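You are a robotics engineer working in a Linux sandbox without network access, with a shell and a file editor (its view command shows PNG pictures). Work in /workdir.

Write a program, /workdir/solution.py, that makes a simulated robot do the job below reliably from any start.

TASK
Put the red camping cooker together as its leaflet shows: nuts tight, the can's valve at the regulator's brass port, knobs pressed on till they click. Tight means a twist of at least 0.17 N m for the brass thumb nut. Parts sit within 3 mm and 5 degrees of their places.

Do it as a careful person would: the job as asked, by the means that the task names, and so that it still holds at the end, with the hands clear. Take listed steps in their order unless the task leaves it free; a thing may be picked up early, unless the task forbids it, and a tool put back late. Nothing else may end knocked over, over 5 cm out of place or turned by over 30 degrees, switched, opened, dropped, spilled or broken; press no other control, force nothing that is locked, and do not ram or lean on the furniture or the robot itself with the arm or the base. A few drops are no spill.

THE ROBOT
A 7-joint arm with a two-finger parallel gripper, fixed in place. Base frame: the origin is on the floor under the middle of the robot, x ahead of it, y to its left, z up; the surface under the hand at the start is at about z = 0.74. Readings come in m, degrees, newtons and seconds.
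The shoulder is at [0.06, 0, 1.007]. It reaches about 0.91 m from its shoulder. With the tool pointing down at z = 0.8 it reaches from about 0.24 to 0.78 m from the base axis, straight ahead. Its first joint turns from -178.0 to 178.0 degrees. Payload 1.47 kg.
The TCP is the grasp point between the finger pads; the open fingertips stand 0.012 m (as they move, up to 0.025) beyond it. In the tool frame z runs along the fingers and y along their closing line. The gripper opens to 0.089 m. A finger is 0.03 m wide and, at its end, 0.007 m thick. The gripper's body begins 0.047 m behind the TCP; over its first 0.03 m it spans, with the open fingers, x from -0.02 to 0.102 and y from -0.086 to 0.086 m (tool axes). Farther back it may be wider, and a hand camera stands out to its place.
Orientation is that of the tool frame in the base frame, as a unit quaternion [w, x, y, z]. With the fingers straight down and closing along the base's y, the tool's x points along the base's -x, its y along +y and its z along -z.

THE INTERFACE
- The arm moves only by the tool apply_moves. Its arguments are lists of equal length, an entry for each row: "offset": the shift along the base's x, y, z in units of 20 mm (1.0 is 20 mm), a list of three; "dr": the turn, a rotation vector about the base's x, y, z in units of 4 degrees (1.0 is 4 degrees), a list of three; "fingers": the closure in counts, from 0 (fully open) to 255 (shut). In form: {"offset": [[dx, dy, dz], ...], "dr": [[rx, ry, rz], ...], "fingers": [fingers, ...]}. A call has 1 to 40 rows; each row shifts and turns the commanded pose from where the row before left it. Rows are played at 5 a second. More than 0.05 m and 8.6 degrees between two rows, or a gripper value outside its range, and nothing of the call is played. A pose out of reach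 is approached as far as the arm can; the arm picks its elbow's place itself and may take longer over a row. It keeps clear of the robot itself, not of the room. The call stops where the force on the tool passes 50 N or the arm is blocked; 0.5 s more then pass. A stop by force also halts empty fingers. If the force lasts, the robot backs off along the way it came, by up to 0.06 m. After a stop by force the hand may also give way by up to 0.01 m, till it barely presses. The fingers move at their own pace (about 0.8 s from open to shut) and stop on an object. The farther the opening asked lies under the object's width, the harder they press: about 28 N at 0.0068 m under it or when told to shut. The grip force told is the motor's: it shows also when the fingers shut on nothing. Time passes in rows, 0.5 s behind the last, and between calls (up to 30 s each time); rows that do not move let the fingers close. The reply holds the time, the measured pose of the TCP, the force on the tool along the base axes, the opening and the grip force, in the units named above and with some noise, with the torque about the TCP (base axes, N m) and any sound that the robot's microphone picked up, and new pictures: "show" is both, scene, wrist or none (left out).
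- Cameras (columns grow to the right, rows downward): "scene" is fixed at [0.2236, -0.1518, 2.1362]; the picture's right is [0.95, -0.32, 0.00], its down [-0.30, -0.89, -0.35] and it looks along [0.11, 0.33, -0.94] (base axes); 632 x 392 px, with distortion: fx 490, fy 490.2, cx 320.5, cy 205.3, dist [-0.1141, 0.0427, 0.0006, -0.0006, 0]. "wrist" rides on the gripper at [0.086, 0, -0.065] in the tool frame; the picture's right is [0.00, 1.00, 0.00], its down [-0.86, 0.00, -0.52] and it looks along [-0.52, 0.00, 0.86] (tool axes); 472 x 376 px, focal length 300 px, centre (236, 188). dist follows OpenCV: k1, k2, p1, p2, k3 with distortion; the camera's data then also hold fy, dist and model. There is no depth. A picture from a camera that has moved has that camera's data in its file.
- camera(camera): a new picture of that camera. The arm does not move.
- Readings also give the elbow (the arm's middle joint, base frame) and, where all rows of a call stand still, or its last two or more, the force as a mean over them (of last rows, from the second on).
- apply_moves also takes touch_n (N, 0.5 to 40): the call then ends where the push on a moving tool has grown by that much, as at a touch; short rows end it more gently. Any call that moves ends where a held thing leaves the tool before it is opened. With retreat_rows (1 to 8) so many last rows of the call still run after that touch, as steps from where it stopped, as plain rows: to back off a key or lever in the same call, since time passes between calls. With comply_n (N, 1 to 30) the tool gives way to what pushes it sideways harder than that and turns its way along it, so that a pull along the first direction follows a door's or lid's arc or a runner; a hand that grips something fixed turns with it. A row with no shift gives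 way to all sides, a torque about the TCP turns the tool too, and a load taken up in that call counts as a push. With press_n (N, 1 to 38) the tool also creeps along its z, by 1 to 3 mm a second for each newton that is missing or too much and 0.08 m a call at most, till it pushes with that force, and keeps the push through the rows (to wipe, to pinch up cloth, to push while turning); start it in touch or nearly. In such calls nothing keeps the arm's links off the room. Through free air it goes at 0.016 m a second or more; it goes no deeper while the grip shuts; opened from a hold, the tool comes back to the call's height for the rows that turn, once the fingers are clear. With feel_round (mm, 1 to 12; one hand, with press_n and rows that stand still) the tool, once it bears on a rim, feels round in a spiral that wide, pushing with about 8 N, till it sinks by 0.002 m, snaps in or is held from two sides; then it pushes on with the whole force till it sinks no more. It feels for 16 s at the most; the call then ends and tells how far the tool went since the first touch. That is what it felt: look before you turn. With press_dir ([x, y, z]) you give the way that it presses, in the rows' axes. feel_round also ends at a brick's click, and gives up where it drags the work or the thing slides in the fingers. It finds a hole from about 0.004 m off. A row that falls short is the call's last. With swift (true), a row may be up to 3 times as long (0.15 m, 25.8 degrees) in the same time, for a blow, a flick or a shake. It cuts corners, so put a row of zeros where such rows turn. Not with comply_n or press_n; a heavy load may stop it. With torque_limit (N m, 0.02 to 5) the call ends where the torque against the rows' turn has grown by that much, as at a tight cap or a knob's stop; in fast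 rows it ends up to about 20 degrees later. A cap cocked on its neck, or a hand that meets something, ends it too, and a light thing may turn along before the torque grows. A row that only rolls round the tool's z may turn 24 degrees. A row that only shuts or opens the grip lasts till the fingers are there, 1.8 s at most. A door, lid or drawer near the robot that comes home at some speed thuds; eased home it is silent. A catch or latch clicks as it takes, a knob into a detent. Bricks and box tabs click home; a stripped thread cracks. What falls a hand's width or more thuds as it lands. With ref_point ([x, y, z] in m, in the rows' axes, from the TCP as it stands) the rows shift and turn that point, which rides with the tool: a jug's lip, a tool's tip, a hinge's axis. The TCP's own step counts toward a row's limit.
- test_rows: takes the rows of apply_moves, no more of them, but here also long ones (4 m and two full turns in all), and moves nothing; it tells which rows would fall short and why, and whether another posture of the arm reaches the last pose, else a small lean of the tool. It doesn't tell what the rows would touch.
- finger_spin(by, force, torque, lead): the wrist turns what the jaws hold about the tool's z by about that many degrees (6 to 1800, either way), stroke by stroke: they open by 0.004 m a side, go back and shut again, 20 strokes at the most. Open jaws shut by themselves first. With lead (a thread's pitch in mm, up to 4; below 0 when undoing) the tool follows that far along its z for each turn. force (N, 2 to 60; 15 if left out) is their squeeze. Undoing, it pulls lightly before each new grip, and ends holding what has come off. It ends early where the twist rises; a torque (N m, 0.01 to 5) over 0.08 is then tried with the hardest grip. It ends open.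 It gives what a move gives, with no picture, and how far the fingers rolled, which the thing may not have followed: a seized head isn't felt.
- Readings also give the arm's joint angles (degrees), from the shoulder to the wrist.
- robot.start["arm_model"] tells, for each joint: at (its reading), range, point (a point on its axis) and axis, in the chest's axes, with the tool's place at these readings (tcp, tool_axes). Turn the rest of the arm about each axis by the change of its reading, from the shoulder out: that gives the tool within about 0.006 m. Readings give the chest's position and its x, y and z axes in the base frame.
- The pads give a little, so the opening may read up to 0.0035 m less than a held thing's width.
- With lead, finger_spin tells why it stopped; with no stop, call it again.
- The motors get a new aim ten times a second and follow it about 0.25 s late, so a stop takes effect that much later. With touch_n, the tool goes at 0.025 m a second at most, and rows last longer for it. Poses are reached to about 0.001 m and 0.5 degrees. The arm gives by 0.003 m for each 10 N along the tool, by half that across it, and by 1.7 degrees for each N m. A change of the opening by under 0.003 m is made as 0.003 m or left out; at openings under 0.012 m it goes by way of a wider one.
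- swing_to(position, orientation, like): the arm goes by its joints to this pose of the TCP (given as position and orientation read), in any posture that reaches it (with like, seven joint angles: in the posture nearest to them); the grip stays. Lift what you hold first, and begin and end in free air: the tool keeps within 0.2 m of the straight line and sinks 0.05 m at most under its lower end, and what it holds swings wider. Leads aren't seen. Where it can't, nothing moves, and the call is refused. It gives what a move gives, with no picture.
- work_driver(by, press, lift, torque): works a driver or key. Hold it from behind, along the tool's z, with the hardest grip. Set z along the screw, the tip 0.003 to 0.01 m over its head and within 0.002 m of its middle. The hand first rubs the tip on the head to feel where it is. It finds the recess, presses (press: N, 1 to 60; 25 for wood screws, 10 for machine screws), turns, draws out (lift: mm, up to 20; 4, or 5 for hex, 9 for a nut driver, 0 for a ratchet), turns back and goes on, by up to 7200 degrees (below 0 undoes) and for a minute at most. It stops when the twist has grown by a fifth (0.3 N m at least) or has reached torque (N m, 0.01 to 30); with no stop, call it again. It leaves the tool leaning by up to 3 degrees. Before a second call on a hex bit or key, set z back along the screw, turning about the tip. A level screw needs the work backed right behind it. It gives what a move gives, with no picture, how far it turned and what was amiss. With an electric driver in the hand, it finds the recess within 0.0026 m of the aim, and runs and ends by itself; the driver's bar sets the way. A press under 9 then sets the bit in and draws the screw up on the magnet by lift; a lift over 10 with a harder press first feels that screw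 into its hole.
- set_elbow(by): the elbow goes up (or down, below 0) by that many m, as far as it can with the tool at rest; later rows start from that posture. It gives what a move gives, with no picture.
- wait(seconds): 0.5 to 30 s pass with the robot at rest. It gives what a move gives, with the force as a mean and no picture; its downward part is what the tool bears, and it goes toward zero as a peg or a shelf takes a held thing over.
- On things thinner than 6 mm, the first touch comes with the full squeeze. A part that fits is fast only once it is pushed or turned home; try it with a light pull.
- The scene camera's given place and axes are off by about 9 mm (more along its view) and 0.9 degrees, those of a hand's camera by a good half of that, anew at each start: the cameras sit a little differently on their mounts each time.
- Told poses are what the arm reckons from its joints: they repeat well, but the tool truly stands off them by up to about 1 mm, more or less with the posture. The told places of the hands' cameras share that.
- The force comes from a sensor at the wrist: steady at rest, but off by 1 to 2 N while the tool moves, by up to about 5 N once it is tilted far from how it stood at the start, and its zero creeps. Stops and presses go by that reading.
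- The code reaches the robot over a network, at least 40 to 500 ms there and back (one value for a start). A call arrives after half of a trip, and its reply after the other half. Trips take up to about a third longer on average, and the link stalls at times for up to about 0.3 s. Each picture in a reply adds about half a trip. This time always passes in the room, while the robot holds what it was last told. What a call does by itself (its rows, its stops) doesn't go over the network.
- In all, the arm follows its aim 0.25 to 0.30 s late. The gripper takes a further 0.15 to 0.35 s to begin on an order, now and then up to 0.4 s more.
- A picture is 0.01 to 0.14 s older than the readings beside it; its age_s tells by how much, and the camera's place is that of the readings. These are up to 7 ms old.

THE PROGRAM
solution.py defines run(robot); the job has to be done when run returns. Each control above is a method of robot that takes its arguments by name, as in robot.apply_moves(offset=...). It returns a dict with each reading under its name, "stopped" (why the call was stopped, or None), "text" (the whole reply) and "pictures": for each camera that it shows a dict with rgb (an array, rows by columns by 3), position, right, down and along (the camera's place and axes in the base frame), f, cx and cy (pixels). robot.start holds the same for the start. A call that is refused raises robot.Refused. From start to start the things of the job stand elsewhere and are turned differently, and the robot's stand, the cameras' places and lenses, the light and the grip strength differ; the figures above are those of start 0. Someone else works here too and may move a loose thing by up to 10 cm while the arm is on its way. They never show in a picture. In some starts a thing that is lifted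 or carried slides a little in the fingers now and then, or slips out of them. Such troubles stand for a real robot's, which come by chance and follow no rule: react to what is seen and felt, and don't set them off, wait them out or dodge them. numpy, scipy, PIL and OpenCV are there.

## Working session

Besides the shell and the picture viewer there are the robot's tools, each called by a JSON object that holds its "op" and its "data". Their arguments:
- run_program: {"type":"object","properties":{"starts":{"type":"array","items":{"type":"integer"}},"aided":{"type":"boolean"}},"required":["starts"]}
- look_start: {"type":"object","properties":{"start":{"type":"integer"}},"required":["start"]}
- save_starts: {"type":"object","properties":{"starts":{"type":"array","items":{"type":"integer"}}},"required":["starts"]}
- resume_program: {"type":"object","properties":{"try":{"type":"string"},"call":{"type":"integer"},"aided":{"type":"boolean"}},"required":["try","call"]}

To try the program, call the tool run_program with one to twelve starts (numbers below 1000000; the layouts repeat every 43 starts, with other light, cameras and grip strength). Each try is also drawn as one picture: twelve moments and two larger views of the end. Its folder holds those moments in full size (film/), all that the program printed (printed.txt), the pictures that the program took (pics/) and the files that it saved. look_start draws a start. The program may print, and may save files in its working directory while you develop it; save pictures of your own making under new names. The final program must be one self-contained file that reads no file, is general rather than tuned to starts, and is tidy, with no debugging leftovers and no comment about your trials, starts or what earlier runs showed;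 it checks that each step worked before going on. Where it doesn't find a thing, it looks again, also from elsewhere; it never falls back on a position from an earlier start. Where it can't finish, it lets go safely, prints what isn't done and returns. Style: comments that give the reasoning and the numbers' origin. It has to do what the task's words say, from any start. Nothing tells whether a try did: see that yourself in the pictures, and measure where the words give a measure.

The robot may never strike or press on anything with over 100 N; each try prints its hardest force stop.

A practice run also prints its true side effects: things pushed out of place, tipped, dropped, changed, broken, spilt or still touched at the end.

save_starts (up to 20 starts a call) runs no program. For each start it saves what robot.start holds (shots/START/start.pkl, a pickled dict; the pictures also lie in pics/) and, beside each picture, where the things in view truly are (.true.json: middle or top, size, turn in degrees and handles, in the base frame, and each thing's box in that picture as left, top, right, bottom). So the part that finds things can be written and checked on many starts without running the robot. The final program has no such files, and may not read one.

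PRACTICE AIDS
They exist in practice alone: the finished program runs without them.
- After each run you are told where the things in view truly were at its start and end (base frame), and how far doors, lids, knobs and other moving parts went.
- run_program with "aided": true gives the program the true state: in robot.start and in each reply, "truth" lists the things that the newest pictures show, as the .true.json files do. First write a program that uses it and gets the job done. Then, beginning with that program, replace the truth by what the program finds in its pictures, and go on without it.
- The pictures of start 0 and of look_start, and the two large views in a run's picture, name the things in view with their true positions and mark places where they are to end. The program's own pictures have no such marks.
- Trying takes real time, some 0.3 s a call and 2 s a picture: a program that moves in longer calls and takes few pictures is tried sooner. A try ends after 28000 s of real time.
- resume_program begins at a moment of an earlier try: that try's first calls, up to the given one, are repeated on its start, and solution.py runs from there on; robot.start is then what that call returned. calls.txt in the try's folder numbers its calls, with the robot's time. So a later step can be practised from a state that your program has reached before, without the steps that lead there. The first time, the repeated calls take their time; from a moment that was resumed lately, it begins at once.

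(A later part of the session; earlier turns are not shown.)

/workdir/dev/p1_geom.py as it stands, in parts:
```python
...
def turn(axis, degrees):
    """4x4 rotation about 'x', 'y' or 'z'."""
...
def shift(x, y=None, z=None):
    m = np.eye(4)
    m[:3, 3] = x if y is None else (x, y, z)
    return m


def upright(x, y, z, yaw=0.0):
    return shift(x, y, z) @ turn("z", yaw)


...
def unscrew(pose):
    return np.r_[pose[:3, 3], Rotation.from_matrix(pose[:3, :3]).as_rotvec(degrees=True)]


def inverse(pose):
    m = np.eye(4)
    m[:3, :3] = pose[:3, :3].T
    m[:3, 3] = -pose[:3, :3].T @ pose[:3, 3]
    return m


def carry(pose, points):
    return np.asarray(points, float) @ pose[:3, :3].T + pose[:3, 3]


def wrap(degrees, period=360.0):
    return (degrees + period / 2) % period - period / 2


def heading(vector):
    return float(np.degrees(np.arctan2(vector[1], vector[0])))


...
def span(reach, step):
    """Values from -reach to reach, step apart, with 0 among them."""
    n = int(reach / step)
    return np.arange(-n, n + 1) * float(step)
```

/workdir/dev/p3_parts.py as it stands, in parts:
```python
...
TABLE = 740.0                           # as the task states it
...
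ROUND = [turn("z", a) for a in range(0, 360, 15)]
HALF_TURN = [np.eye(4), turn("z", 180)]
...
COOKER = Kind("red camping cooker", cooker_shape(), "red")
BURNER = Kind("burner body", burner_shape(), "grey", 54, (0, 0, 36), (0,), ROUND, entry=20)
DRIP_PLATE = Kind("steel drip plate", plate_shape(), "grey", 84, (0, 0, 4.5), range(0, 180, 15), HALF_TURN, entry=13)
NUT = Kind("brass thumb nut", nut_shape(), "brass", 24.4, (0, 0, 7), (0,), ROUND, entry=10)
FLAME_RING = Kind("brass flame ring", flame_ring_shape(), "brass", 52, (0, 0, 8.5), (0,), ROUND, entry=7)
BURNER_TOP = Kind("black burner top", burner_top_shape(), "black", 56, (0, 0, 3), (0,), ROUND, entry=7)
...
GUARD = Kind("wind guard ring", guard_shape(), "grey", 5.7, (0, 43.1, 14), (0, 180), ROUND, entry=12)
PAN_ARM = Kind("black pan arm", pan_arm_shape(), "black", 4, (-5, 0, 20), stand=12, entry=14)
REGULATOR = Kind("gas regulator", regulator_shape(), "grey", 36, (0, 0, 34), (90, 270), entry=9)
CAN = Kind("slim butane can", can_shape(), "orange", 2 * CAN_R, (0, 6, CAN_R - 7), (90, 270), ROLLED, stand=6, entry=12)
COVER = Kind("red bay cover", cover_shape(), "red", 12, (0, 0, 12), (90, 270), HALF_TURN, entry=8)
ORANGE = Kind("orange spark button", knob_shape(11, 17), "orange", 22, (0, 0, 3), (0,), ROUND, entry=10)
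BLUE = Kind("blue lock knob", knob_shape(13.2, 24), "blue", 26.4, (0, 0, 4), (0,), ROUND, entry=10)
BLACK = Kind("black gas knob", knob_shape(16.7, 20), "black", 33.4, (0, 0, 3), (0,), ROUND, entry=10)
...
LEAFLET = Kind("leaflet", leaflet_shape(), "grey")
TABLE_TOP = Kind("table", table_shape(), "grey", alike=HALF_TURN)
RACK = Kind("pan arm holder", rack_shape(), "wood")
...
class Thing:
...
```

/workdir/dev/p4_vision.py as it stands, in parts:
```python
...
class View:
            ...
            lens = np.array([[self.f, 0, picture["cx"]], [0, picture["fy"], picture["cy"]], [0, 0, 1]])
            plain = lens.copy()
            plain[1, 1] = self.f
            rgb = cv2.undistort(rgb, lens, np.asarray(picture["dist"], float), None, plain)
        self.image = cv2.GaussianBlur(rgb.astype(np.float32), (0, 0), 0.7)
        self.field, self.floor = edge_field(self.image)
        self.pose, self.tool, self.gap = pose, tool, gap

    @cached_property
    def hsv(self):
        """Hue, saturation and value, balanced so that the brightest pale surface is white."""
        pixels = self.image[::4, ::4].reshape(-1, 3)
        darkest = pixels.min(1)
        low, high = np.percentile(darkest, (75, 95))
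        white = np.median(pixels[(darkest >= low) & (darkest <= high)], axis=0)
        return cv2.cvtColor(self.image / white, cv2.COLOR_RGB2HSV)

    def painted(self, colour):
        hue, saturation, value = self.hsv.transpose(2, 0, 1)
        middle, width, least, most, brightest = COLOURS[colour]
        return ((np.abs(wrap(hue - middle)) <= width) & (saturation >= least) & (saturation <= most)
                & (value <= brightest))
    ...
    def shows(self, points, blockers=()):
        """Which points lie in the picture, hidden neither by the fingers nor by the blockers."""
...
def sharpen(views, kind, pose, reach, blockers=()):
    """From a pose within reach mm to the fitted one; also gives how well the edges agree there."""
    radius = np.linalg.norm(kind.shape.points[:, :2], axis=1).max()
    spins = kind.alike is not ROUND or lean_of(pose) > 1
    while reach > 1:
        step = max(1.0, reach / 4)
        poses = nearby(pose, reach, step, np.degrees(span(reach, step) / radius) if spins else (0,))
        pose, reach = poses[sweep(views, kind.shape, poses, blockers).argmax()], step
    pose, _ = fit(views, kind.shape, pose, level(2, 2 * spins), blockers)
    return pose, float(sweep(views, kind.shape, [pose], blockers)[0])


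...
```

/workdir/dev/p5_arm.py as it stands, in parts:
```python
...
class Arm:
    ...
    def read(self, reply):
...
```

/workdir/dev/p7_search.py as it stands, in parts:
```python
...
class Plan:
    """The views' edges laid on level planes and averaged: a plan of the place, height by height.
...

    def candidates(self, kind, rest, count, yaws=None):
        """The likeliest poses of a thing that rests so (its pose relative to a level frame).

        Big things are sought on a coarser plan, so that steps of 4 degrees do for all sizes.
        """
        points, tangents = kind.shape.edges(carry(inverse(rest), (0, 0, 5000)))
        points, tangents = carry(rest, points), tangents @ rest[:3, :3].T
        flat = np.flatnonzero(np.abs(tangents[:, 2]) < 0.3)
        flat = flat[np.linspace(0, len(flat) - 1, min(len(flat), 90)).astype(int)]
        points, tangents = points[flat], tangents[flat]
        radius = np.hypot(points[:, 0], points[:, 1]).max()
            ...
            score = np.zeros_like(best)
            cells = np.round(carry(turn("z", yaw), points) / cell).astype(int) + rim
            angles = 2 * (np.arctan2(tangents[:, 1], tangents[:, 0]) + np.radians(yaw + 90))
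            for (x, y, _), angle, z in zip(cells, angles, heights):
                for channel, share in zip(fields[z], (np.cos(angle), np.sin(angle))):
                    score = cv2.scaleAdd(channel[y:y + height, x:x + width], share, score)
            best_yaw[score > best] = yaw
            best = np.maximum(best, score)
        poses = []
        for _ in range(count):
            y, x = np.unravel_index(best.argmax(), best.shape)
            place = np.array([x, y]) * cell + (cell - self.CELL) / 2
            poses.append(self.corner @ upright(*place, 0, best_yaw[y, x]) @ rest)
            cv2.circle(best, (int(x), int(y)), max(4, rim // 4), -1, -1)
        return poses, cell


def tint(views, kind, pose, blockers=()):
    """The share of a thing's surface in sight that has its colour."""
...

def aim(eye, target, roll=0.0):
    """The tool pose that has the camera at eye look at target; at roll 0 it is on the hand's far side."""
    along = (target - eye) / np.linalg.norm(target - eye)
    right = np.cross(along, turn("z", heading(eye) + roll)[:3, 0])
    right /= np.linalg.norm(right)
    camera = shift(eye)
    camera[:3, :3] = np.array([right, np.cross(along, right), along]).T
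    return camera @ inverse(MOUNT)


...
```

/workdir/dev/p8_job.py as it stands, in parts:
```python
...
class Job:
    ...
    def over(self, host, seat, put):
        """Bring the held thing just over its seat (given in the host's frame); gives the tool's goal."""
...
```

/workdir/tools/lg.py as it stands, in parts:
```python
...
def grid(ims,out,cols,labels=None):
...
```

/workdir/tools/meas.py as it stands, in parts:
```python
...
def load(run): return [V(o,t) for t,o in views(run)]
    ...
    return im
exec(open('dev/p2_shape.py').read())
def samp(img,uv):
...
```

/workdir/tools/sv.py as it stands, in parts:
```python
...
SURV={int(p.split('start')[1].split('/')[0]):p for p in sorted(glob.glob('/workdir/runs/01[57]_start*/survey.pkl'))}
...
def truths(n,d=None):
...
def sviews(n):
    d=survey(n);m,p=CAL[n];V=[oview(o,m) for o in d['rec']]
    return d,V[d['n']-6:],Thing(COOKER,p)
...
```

View /workdir/v/a.png

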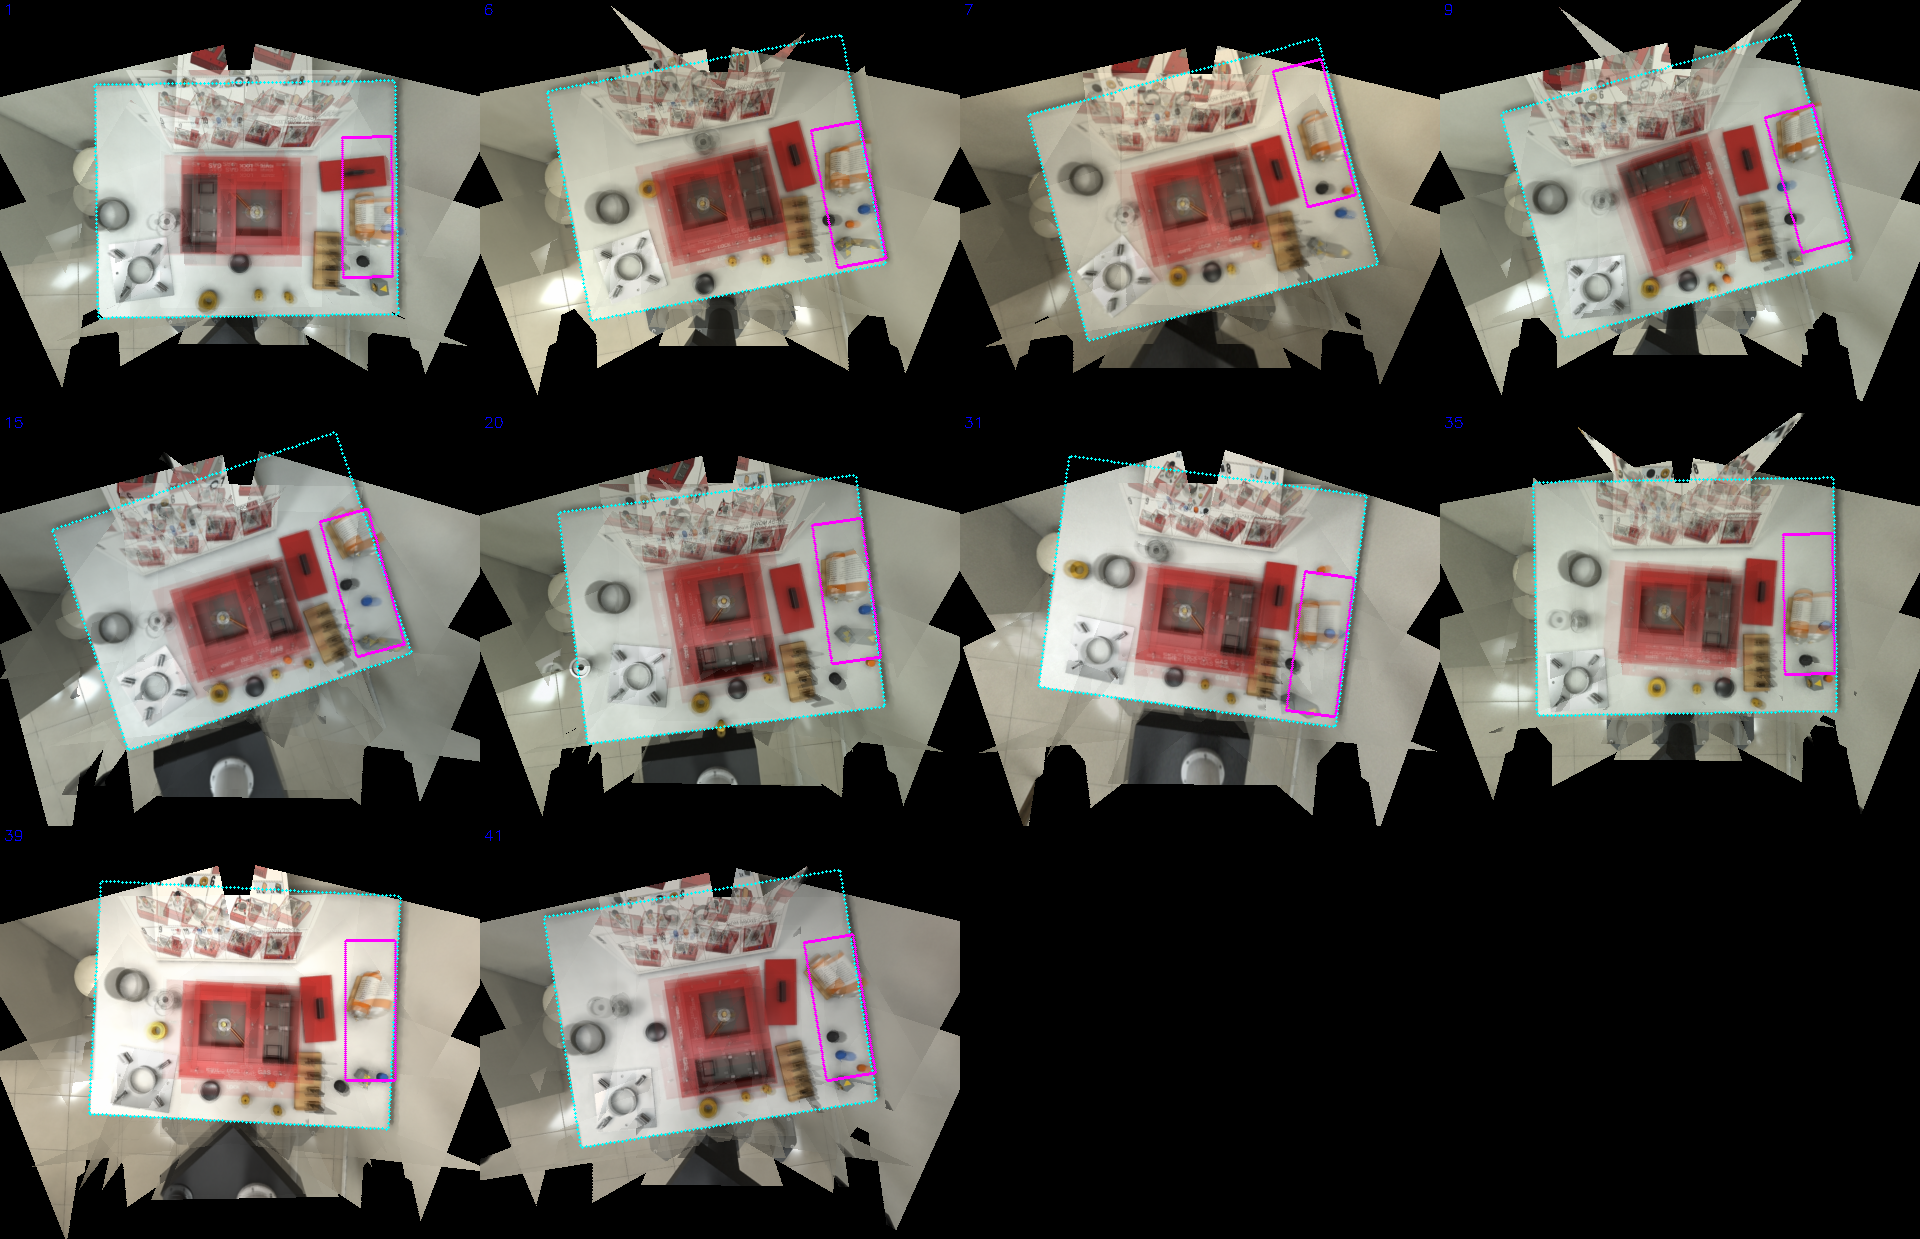

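```bash
cd /workdir && cat > /tmp/a.py <<'EOF'
exec(open('/workdir/tools/sv.py').read())
ims=[];TB={}
for n in sorted(SURV):
    d,V,c=sviews(n);t0=time.time();B=[(COOKER.shape,c.pose)]
    fr=upright(*c.pose[:2,3],TABLE,heading(c.pose[:3,3])-90)
    plan=Plan(V,fr,720,620,[c])
    poses,cell=plan.candidates(TABLE_TOP,np.eye(4),3,range(-90,90,2))
    R=[sharpen(V,TABLE_TOP,p,1.5*cell,B) for p in poses];tp,ts=max(R,key=lambda f:f[1]);t1=time.time()
    plan=Plan(V,tp,450,350,[c])
    poses,cell2=plan.candidates(LEAFLET,np.eye(4),4,range(-20,21,2))
    R2=[sharpen(V,LEAFLET,p,1.5*cell2,B) for p in poses];lp,ls=max(R2,key=lambda f:f[1])
    print(n,'cooker',unscrew(inverse(tp)@c.pose)[[0,1,5]],'leaf',[(unscrew(inverse(tp)@r[0])[[0,1,5]].round().tolist(),round(r[1],2)) for r in R2],round(time.time()-t1,1))
    ims.append(over(V[8],[(LEAFLET.shape,lp)]));TB[n]=tp
pickle.dump(TB,open('/workdir/dev/tb.pkl','wb'))
grid(ims,'/workdir/v/a.png',4,sorted(SURV))
EOF
python3 /tmp/a.py
```

```text
1 cooker [-19.93 -20.38 178.59] leaf [([-10.0, 140.0, 0.0], 0.66), ([73.0, 140.0, 0.0], 0.46), ([201.0, 116.0, 1.0], 0.38), ([-111.0, 140.0, 0.0], 0.5)] 1.3
6 cooker [ -5.31 -86.18   2.31] leaf [([-0.0, 139.0, 0.0], 0.74), ([-46.0, 139.0, 0.0], 0.59), ([99.0, 140.0, 0.0], 0.65), ([-86.0, 44.0, 2.0], 0.27)] 1.2
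7 cooker [-21.96 -46.55  -1.33] leaf [([-19.0, -346.0, -0.0], 0.5), ([45.0, -346.0, -0.0], 0.46), ([-9.0, 141.0, -0.0], 0.65), ([112.0, -346.0, -0.0], 0.42)] 1.0
9 cooker [ -7.1  -61.88  93.44] leaf [([-77.0, 129.0, -1.0], 0.85), ([-187.0, 131.0, -1.0], 0.7), ([7.0, 126.0, -1.0], 0.55), ([63.0, -346.0, -0.0], 0.45)] 1.2
15 cooker [ -4.16 -86.92  -1.75] leaf [([78.0, -344.0, -0.0], 0.43), ([-61.0, -343.0, -1.0], 0.45), ([-16.0, 127.0, 0.0], 0.68), ([-114.0, -342.0, -0.0], 0.43)] 1.0
20 cooker [ -8.6  -28.1  -87.12] leaf [([-241.0, -333.0, -1.0], 0.26), ([-68.0, -340.0, -2.0], 0.39), ([-126.0, -338.0, -3.0], 0.36), ([77.0, -345.0, -0.0], 0.37)] 0.9
31 cooker [  3.7  -83.53   0.13] leaf [([-10.0, 140.0, 0.0], 0.77), ([21.0, -345.0, 1.0], 0.39), ([90.0, -342.0, 2.0], 0.47), ([-45.0, -346.0, 0.0], 0.33)] 0.9
35 cooker [-16.8  -67.55  -5.22] leaf [([-9.0, 140.0, -0.0], 0.72), ([-56.0, 140.0, -0.0], 0.54), ([48.0, 139.0, -0.0], 0.49), ([16.0, -346.0, 0.0], 0.35)] 1.1
39 cooker [ -9.76 -82.29   0.27] leaf [([-62.0, 121.0, 2.0], 0.69), ([-13.0, -343.0, 0.0], 0.38), ([59.0, -346.0, -1.0], 0.35), ([-109.0, 119.0, 2.0], 0.56)] 1.1
41 cooker [ 17.3  -74.54 -90.21] leaf [([8.0, 134.0, 1.0], 0.75), ([-39.0, 133.0, 1.0], 0.6), ([90.0, 135.0, 1.0], 0.51), ([-198.0, -346.0, 0.0], 0.35)] 1.3
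```

View /workdir/v/a.png

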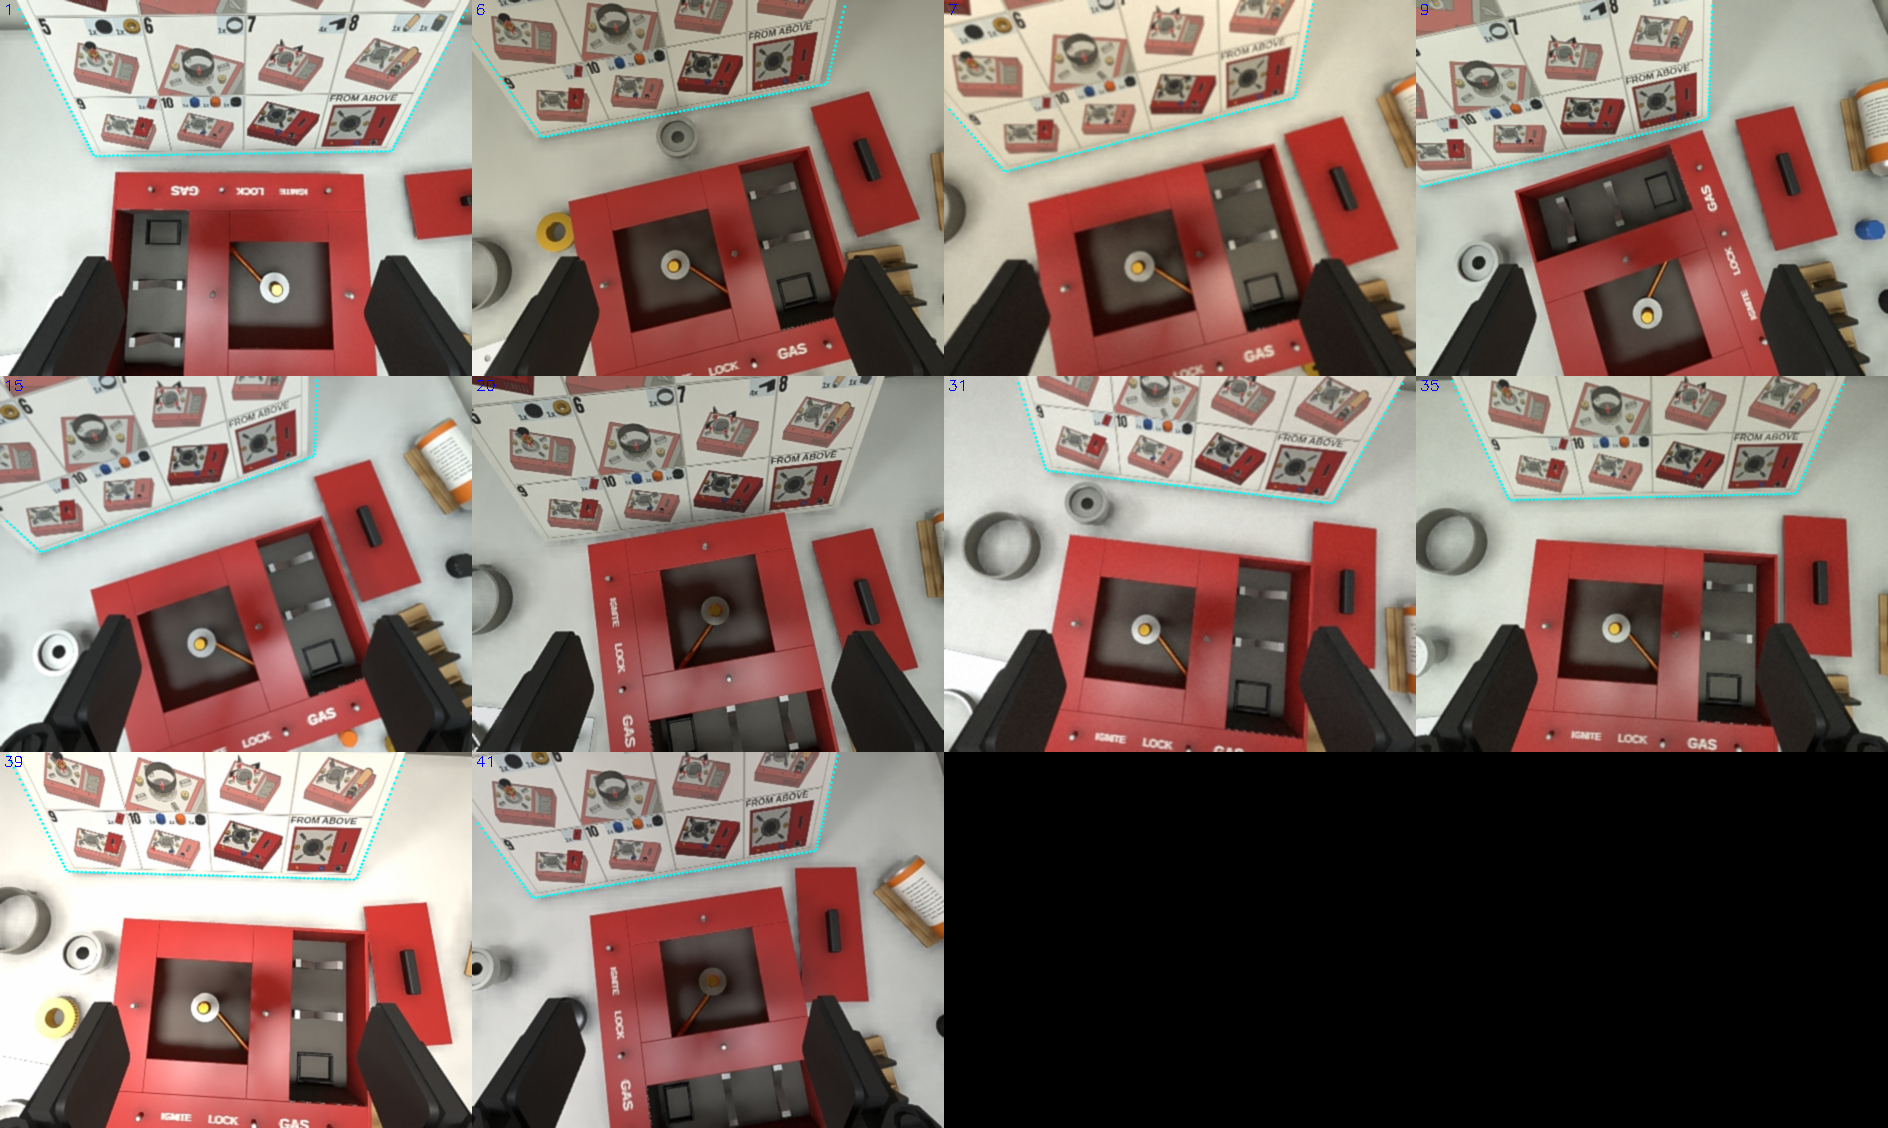

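```bash
cd /workdir && python3 - <<'EOF'
s=open('dev/p7_search.py').read()
s=s.replace('''    def candidates(self, kind, rest, count, yaws=None):
        """The likeliest poses of a thing that rests so (its pose relative to a level frame).
''','''    def candidates(self, kind, rest, count, yaws=None, taken=()):
        """The likeliest poses of a thing that rests so, off the places of the things in taken.
''')
s=s.replace('''        poses = []
        for _ in range(count):''','''        for thing in taken:
            outline = carry(inverse(self.corner) @ thing.pose, thing.kind.shape.points)[:, :2] / cell
            cv2.fillConvexPoly(best, cv2.convexHull(outline.round().astype(np.int32)), -1)
        poses = []
        for _ in range(count):''')
s=s.replace('''def aim(''','''def sightings(plan, kind, rest, known, count=5, yaws=None):
    """(Pose, agreement of edges, share of its colour) at the likeliest places, the best first."""
    poses, cell = plan.candidates(kind, rest, count, yaws, known)
    found = []
    for pose in poses:
        blockers = hiding(known, pose)
        pose, edges = sharpen(plan.views, kind, pose, 1.5 * cell, blockers)
        found.append((pose, edges, tint(plan.views, kind, pose, blockers)))
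    return sorted(found, key=lambda f: -f[1] * (0.5 + f[2]))


def hiding(things, pose):
    """Shapes and poses of those things that stand near enough to hide something at this pose."""
    return [(t.kind.shape, t.pose) for t in things
            if np.linalg.norm(t.pose[:3, 3] - pose[:3, 3]) < 110 + 1.3 * t.kind.shape.radius]


def aim(''')
open('dev/p7_search.py','w').write(s)
s=open('dev/p2_shape.py').read()
s=s.replace('''    @cached_property
    def skin(self):''','''    @cached_property
    def radius(self):
        return float(np.hypot(self.points[:, 0], self.points[:, 1]).max())

    @cached_property
    def skin(self):''')
open('dev/p2_shape.py','w').write(s)
s=open('dev/p4_vision.py').read()
s=s.replace('''    radius = np.linalg.norm(kind.shape.points[:, :2], axis=1).max()
''','').replace("span(reach, step) / radius)","span(reach, step) / kind.shape.radius)")
open('dev/p4_vision.py','w').write(s)
EOF
cat > /tmp/a.py <<'EOF'
exec(open('/workdir/tools/sv.py').read())
TB=pickle.load(open('/workdir/dev/tb.pkl','rb'))
for n in map(int,sys.argv[1:]):
    d,V,c=sviews(n);t0=time.time();tp=TB[n];T=truths(n,d)
    R=sightings(Plan(V,tp@shift(0,170,0),450,180,[c]),LEAFLET,np.eye(4),[c],5,range(-20,21,2))
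    known=[c,Thing(LEAFLET,R[0][0])];print('START',n,'leaf',unscrew(inverse(tp)@R[0][0])[[0,1,5]],np.array([r[1] for r in R]))
    plan=Plan(V,tp,480,380,known)
    for k in (DRIP_PLATE,COVER,RACK,CAN,GUARD,BURNER,BURNER_TOP,FLAME_RING,REGULATOR,BLACK,BLUE,ORANGE,NUT,NUT):
        t0=time.time();R=sightings(plan,k,shift(0,0,k.stand),known);p=R[0][0];known.append(Thing(k,p))
        tt=[t for t in T if t['name']==k.name]
        e=min(([*(p[:2,3]-1000*np.array(t['centre'][:2])),wrap(heading(p[:3,0])-t['yaw'],180 if k.alike is HALF_TURN else 360) if k.alike is not ROUND else 0] for t in tt),key=lambda e:np.hypot(*e[:2]),default=[np.nan]*3)
        o=[r for r in R if np.linalg.norm(r[0][:2,3]-p[:2,3])>15][:1]
        print(f'  {k.name[:14]:14s}',np.round(e,1),f'{R[0][1]:.2f} {R[0][2]:.2f} |',[f'{r[1]:.2f} {r[2]:.2f}' for r in o],f'{time.time()-t0:.1f}s', 'BAD' if np.hypot(*e[:2])>4 or abs(e[2])>5 else '')
EOF
python3 /tmp/a.py 1 20 > /tmp/o1 & python3 /tmp/a.py 39 41 > /tmp/o2; wait; cat /tmp/o1 /tmp/o2
```

```text
START 1 leaf [201.1  140.32  -0.01] [0.56 0.65 0.45 0.49 0.42]
  steel drip pla [ 0.4  0.4 -0.4] 0.69 0.99 | ['0.18 0.98'] 3.1s 
  red bay cover  [-0.6 -1.1 -0.5] 0.85 0.74 | ['0.50 0.79'] 2.4s 
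  pan arm holder [nan nan nan] 0.51 0.52 | ['0.54 0.41'] 1.3s 
  slim butane ca [-0.8 -1.1  0.1] 0.74 0.18 | ['0.36 0.00'] 2.4s 
  wind guard rin [ 0.7 -0.2  0. ] 0.79 1.00 | ['0.45 1.00'] 1.2s 
  burner body    [ 0.8 -0.   0. ] 0.71 0.99 | [] 1.3s 
  black burner t [-0.1 -0.   0. ] 0.88 0.37 | ['0.68 0.14'] 0.6s 
  brass flame ri [-0.3  0.3  0. ] 0.82 0.43 | ['0.28 0.11'] 1.1s 
  gas regulator  [ 1.5 -1.1 -0.6] 0.72 0.97 | ['0.20 0.54'] 2.0s 
  black gas knob [-0.6 -0.3  0. ] 0.81 0.70 | ['0.54 0.00'] 0.5s 
  blue lock knob [nan nan nan] 0.74 0.48 | ['0.73 0.00'] 0.5s 
  orange spark b [nan nan nan] 0.85 0.48 | ['0.69 0.00'] 0.4s 
  brass thumb nu [-0.7  0.   0. ] 0.81 0.59 | ['0.82 0.54'] 0.5s 
  brass thumb nu [-0.5 -0.2  0. ] 0.82 0.54 | ['0.61 0.00'] 0.5s 
START 20 leaf [ -9.37 145.13  -0.17] [0.59 0.46 0.32 0.45 0.3 ]
  steel drip pla [ 0.5  0.5 -0.2] 0.72 0.99 | ['0.15 0.97'] 3.0s 
  red bay cover  [-0.3  1.1 -0.6] 0.86 0.73 | ['0.46 0.72'] 2.7s 
  pan arm holder [nan nan nan] 0.52 0.53 | ['0.51 0.00'] 1.0s 
  slim butane ca [-398.3  673.2   96.3] 0.27 0.00 | ['0.26 0.00'] 2.2s BAD
  wind guard rin [0.5 0.9 0. ] 0.85 1.00 | ['0.50 1.00'] 1.4s 
  burner body    [0.8 0.1 0. ] 0.74 0.98 | [] 0.9s 
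  black burner t [-0.4  0.4  0. ] 0.85 0.40 | ['0.67 0.15'] 0.6s 
  brass flame ri [-0.1  1.2  0. ] 0.86 0.31 | ['0.25 0.16'] 1.0s 
  gas regulator  [-1.   1.9  0.2] 0.68 0.99 | ['0.32 0.45'] 2.1s 
  black gas knob [-0.6  0.9  0. ] 0.81 0.67 | ['0.54 0.00'] 0.5s 
  blue lock knob [nan nan nan] 0.83 0.63 | ['0.69 0.00'] 0.5s 
  orange spark b [nan nan nan] 0.86 0.44 | ['0.72 0.01'] 0.5s 
  brass thumb nu [-0.5  0.6  0. ] 0.81 0.63 | ['0.78 0.62'] 0.6s 
  brass thumb nu [-0.3  1.6  0. ] 0.78 0.62 | ['0.43 0.00'] 0.6s 
START 39 leaf [-61.49 120.88   1.76] [0.69 0.56 0.47 0.4  0.58]
  steel drip pla [  2.4  -2.1 -89.5] 0.57 0.98 | ['0.23 0.97'] 3.2s BAD
  red bay cover  [1.3 0.9 0.2] 0.82 0.75 | ['0.43 0.71'] 3.0s 
  pan arm holder [nan nan nan] 0.52 0.50 | ['0.44 0.00'] 1.4s 
  slim butane ca [-0.1  0.3 -0.5] 0.62 0.18 | ['0.18 0.00'] 3.1s 
  wind guard rin [ 0.2 -1.1  0. ] 0.79 1.00 | ['0.48 1.00'] 1.5s 
  burner body    [ 0.7 -1.6  0. ] 0.63 1.00 | [] 1.6s 
  black burner t [ 2.  -0.9  0. ] 0.87 0.32 | ['0.72 0.03'] 0.7s 
  brass flame ri [ 0.9 -1.8  0. ] 0.84 0.29 | ['0.31 0.13'] 1.3s 
  gas regulator  [ 3.4 -0.5 -0.3] 0.64 0.97 | ['0.17 0.82'] 1.9s 
  black gas knob [3.1 1.6 0. ] 0.83 0.69 | ['0.52 0.07'] 0.5s 
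  blue lock knob [nan nan nan] 0.86 0.57 | ['0.71 0.00'] 0.5s 
  orange spark b [ 2.3 -0.3  0. ] 0.76 0.47 | ['0.76 0.00'] 0.6s 
  brass thumb nu [ 1.7 -0.5  0. ] 0.81 0.60 | ['0.75 0.62'] 0.7s 
  brass thumb nu [ 2.5 -0.2  0. ] 0.75 0.62 | ['0.46 0.00'] 0.5s 
START 41 leaf [  8.37 133.53   0.86] [0.75 0.51 0.37 0.56 0.49]
  steel drip pla [  0.   -1.3 -89.5] 0.70 0.98 | ['0.20 0.54'] 3.0s BAD
  red bay cover  [0.2 0.7 0.6] 0.83 0.75 | ['0.48 0.75'] 2.6s 
  pan arm holder [nan nan nan] 0.46 0.59 | ['0.32 0.62'] 1.3s 
  slim butane ca [ 0.1 -0.5 -0.4] 0.69 0.15 | ['0.26 0.00'] 2.5s 
  wind guard rin [-0.8 -0.7  0. ] 0.83 1.00 | ['0.43 1.00'] 1.1s 
  burner body    [-0.3 -0.7  0. ] 0.69 0.99 | [] 1.1s 
  black burner t [-0.2 -0.7  0. ] 0.91 0.36 | ['0.70 0.12'] 0.8s 
  brass flame ri [ 0.5 -0.4  0. ] 0.85 0.29 | ['0.29 0.00'] 1.0s 
  gas regulator  [ 2.7 -1.1  0.2] 0.67 0.98 | ['0.19 0.98'] 2.0s 
  black gas knob [0.4 0.6 0. ] 0.85 0.62 | ['0.57 0.00'] 0.5s 
  blue lock knob [nan nan nan] 0.85 0.57 | ['0.69 0.00'] 0.5s 
  orange spark b [nan nan nan] 0.86 0.53 | ['0.70 0.02'] 0.5s 
  brass thumb nu [ 0.2 -0.6  0. ] 0.82 0.57 | ['0.82 0.41'] 0.6s 
  brass thumb nu [ 0.7 -0.2  0. ] 0.82 0.41 | ['0.44 0.00'] 0.6s 
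```

```bash
cd /workdir && cat > /tmp/b.py <<'EOF'
exec(open('/workdir/tools/sv.py').read())
n=20;d,V,c=sviews(n);T=truths(n,d);t=[t for t in T if t['name']==CAN.name][0];print(t)
p=upright(*(1000*np.array(t['centre'][:2])),TABLE+6,t['yaw'])
for da in (0,180): 
    q,e=sharpen(V,CAN,p@turn('z',da),4);print(unscrew(q),e)
q,e=sharpen(V,CAN,p,4)
ims=[over(v,[(CAN.shape,q)],300) for v in V if v.shows(q[None,:3,3])[0]]
t=[t for t in T if t['name']==PAN_ARM.name];print([(a['centre'],a['yaw']) for a in t])
rp=upright(*(1000*np.mean([a['centre'][:2] for a in t],0)),TABLE,t[0]['yaw'])
ims+=[over(v,[(RACK.shape,rp)],300) for v in V if v.shows(rp[None,:3,3])[0]]
grid(ims,'/workdir/v/a.png',5)
EOF
python3 /tmp/b.py
```

```text
{'name': 'slim butane can', 'centre': [0.629, -0.42, 0.771], 'size': [0.05, 0.05, 0.137], 'yaw': -96.0, 'tilt': 90, 'foot_top_z': [0.746, 0.796], 'box': [118, 213, 156, 292]}
[ 627.56 -419.03  746.      0.     -0.    -95.6 ] 0.6014070591818126
[ 626.14 -418.73  746.      0.      0.     84.56] 0.2580181876850784
[([0.313, -0.28, 0.774], -86.0), ([0.355, -0.277, 0.774], -86.0), ([0.397, -0.273, 0.774], -86.0), ([0.439, -0.27, 0.774], -86.0)]
```

View /workdir/v/a.png

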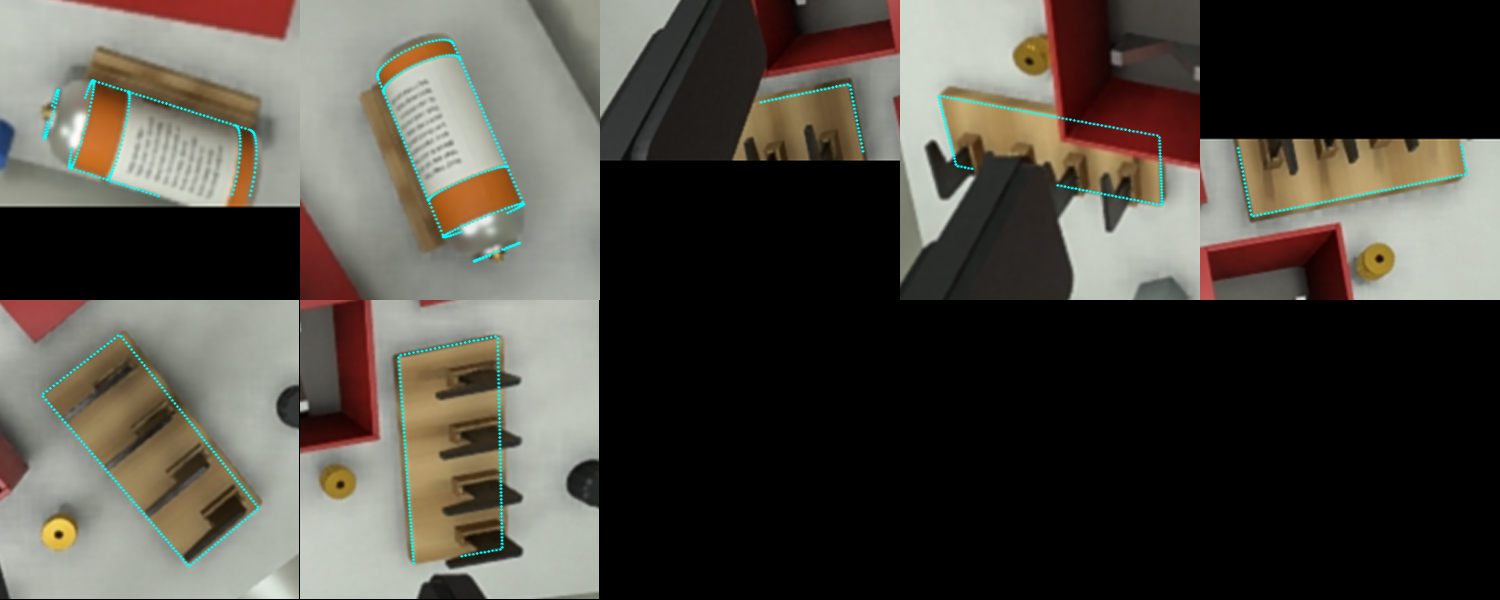

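```bash
cd /workdir && ls runs runs/010_start45 runs/011* runs/012* | head -70; grep -n "regulator\|can \|lowered" runs/010_start45/printed.txt | tail -32
```

```text
runs:
002_start1
005_start45
006_start45
007_start45
008_start45
009_start45
010_start45
011_start45
012_start45
013_start45
014_start45
015_start1
015_start31
015_start6
015_start7
016_start6
017_start15
017_start20
017_start31
017_start35
017_start39
017_start41
017_start6
017_start9

runs/010_start45:
calls.txt
film
film.png
log.pkl
pics
printed.txt
solution.py

runs/011_start45:
calls.txt
film
film.png
pics
printed.txt
solution.py

runs/012_start45:
calls.txt
film
film.png
pics
printed.txt
solution.py
92:   lowered [ 0.13 -0.75  2.72] [ 0.1 -0.6 -0.5] stopped in row 15:
105:   lowered [ 1.16 -0.37 14.04] [-0.7  0.1  1. ] stopped in row 8: 
118:   lowered [ 0.87  0.32 13.65] [-0.3 -0.4  0.7] stopped in row 9: 
131:   lowered [ 0.92 -0.31 12.87] [-0.5 -0.4  0.7] stopped in row 9: 
144:   lowered [ 0.04  0.17 -1.94] [ 0.4 -0.2  0.3] 
146:gas regulator lean 0 cost 0.3 0.3 0 0 0.1s
147:  [66] t=467 refit gas regulator d=[-0.1   0.35  0.   -0.    0.    0.5 ] found=0.92 at [ 299.04 -394.93  740.  ] gap=52.1
151:  [67] t=472 refit gas regulator d=[ 0.18  0.    0.36 -0.    0.    0.02] found=0.92 at [ 299.21 -394.92  740.36] gap=52.1
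152:  [68] t=474 held gas regulator d=[-0.01  0.19  0.02 -0.    0.   -0.23] found=0.90 at [ 299.26 -394.73  740.38] gap=36.0
153:  [69] t=482 held gas regulator d=[0.14 0.03 0.05 0.   0.   0.01] found=0.80 at [ 461.36 -177.88  782.73] gap=36.0
157:   lowered [ 0.53 -0.02  2.68] [-0.1 -0.1  0.5] stopped in row 12:
158:  [71] t=491 refit gas regulator d=[ 0.11 -0.01  0.31 -0.    0.    0.23] found=0.73 at [ 461.13 -177.68  752.34] gap=42.5
159:slim butane can lean 16 cost 1.9 14.9 0 0 1.0s
160:  [72] t=499 refit slim butane can d=[-0.46  0.61  0.19 -0.   -0.    0.48] found=0.79 at [ 562.54 -453.39  746.19] gap=66.5
164:  [73] t=504 refit slim butane can d=[ 0.11  0.09  0.3  -0.   -0.   -0.02] found=0.79 at [ 562.64 -453.3   746.49] gap=66.5
165:  [74] t=506 held slim butane can d=[-0.2   0.72 -0.02 -0.02 -0.02 -0.1 ] found=0.74 at [ 562.42 -452.59  746.48] gap=49.9
166:  [75] t=514 held slim butane can d=[ 0.2   0.02  0.21  0.   -0.    0.  ] found=0.76 at [ 546.57 -174.53  796.94] gap=49.9
170:   lowered [0.77 0.19 2.79] [0.2 0.2 0.1] stopped in row 16:
171:  [77] t=523 refit slim butane can d=[ 0.32 -0.02  0.01 -0.   -0.    0.21] found=0.76 at [ 548.23 -174.55  762.73] gap=56.4
183:   lowered [0.21 0.47 7.35] [-0.6 -0.2  0.9] stopped in row 8: 
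196:   lowered [0.36 0.36 9.38] [-0.4 -0.4  0.6] stopped in row 8: 
197:   lowered [ 0.56  0.26 11.48] [ 0.  -0.8  0.1] stopped in row 6: 
199:   lowered [1.76 0.26 7.68] [ 0.4 -0.1 -0.1] stopped in row 12:
201:   lowered [ 1.56 -0.04  5.98] [-2.5  0.1 15. ] 
215:   lowered [ 0.12 -0.03  9.22] [ 0.  -0.3  0.2] stopped in row 8: 
216:   lowered [-0.08 -0.03  3.52] [-0.3 -0.3  0.8] stopped in row 12:
218:   lowered [ 0.02 -0.03  3.42] [-5.3  1.4 12.1] 
220:   lowered [1.02 0.07 1.92] [-8.8  2.6 20.8] 
234:   lowered [ 0.47 -0.   10.34] [-0.2  0.1  0.8] stopped in row 7: 
235:   lowered [ 0.67 -0.3  12.04] [-0.2  0.   0.7] stopped in row 6: 
237:   lowered [ 0.57 -0.1  12.04] [-0.8  0.1  0.9] stopped in row 9: 
239:   lowered [ 1.57 -0.3   8.54] [-7.7  3.3 24.1] 
```

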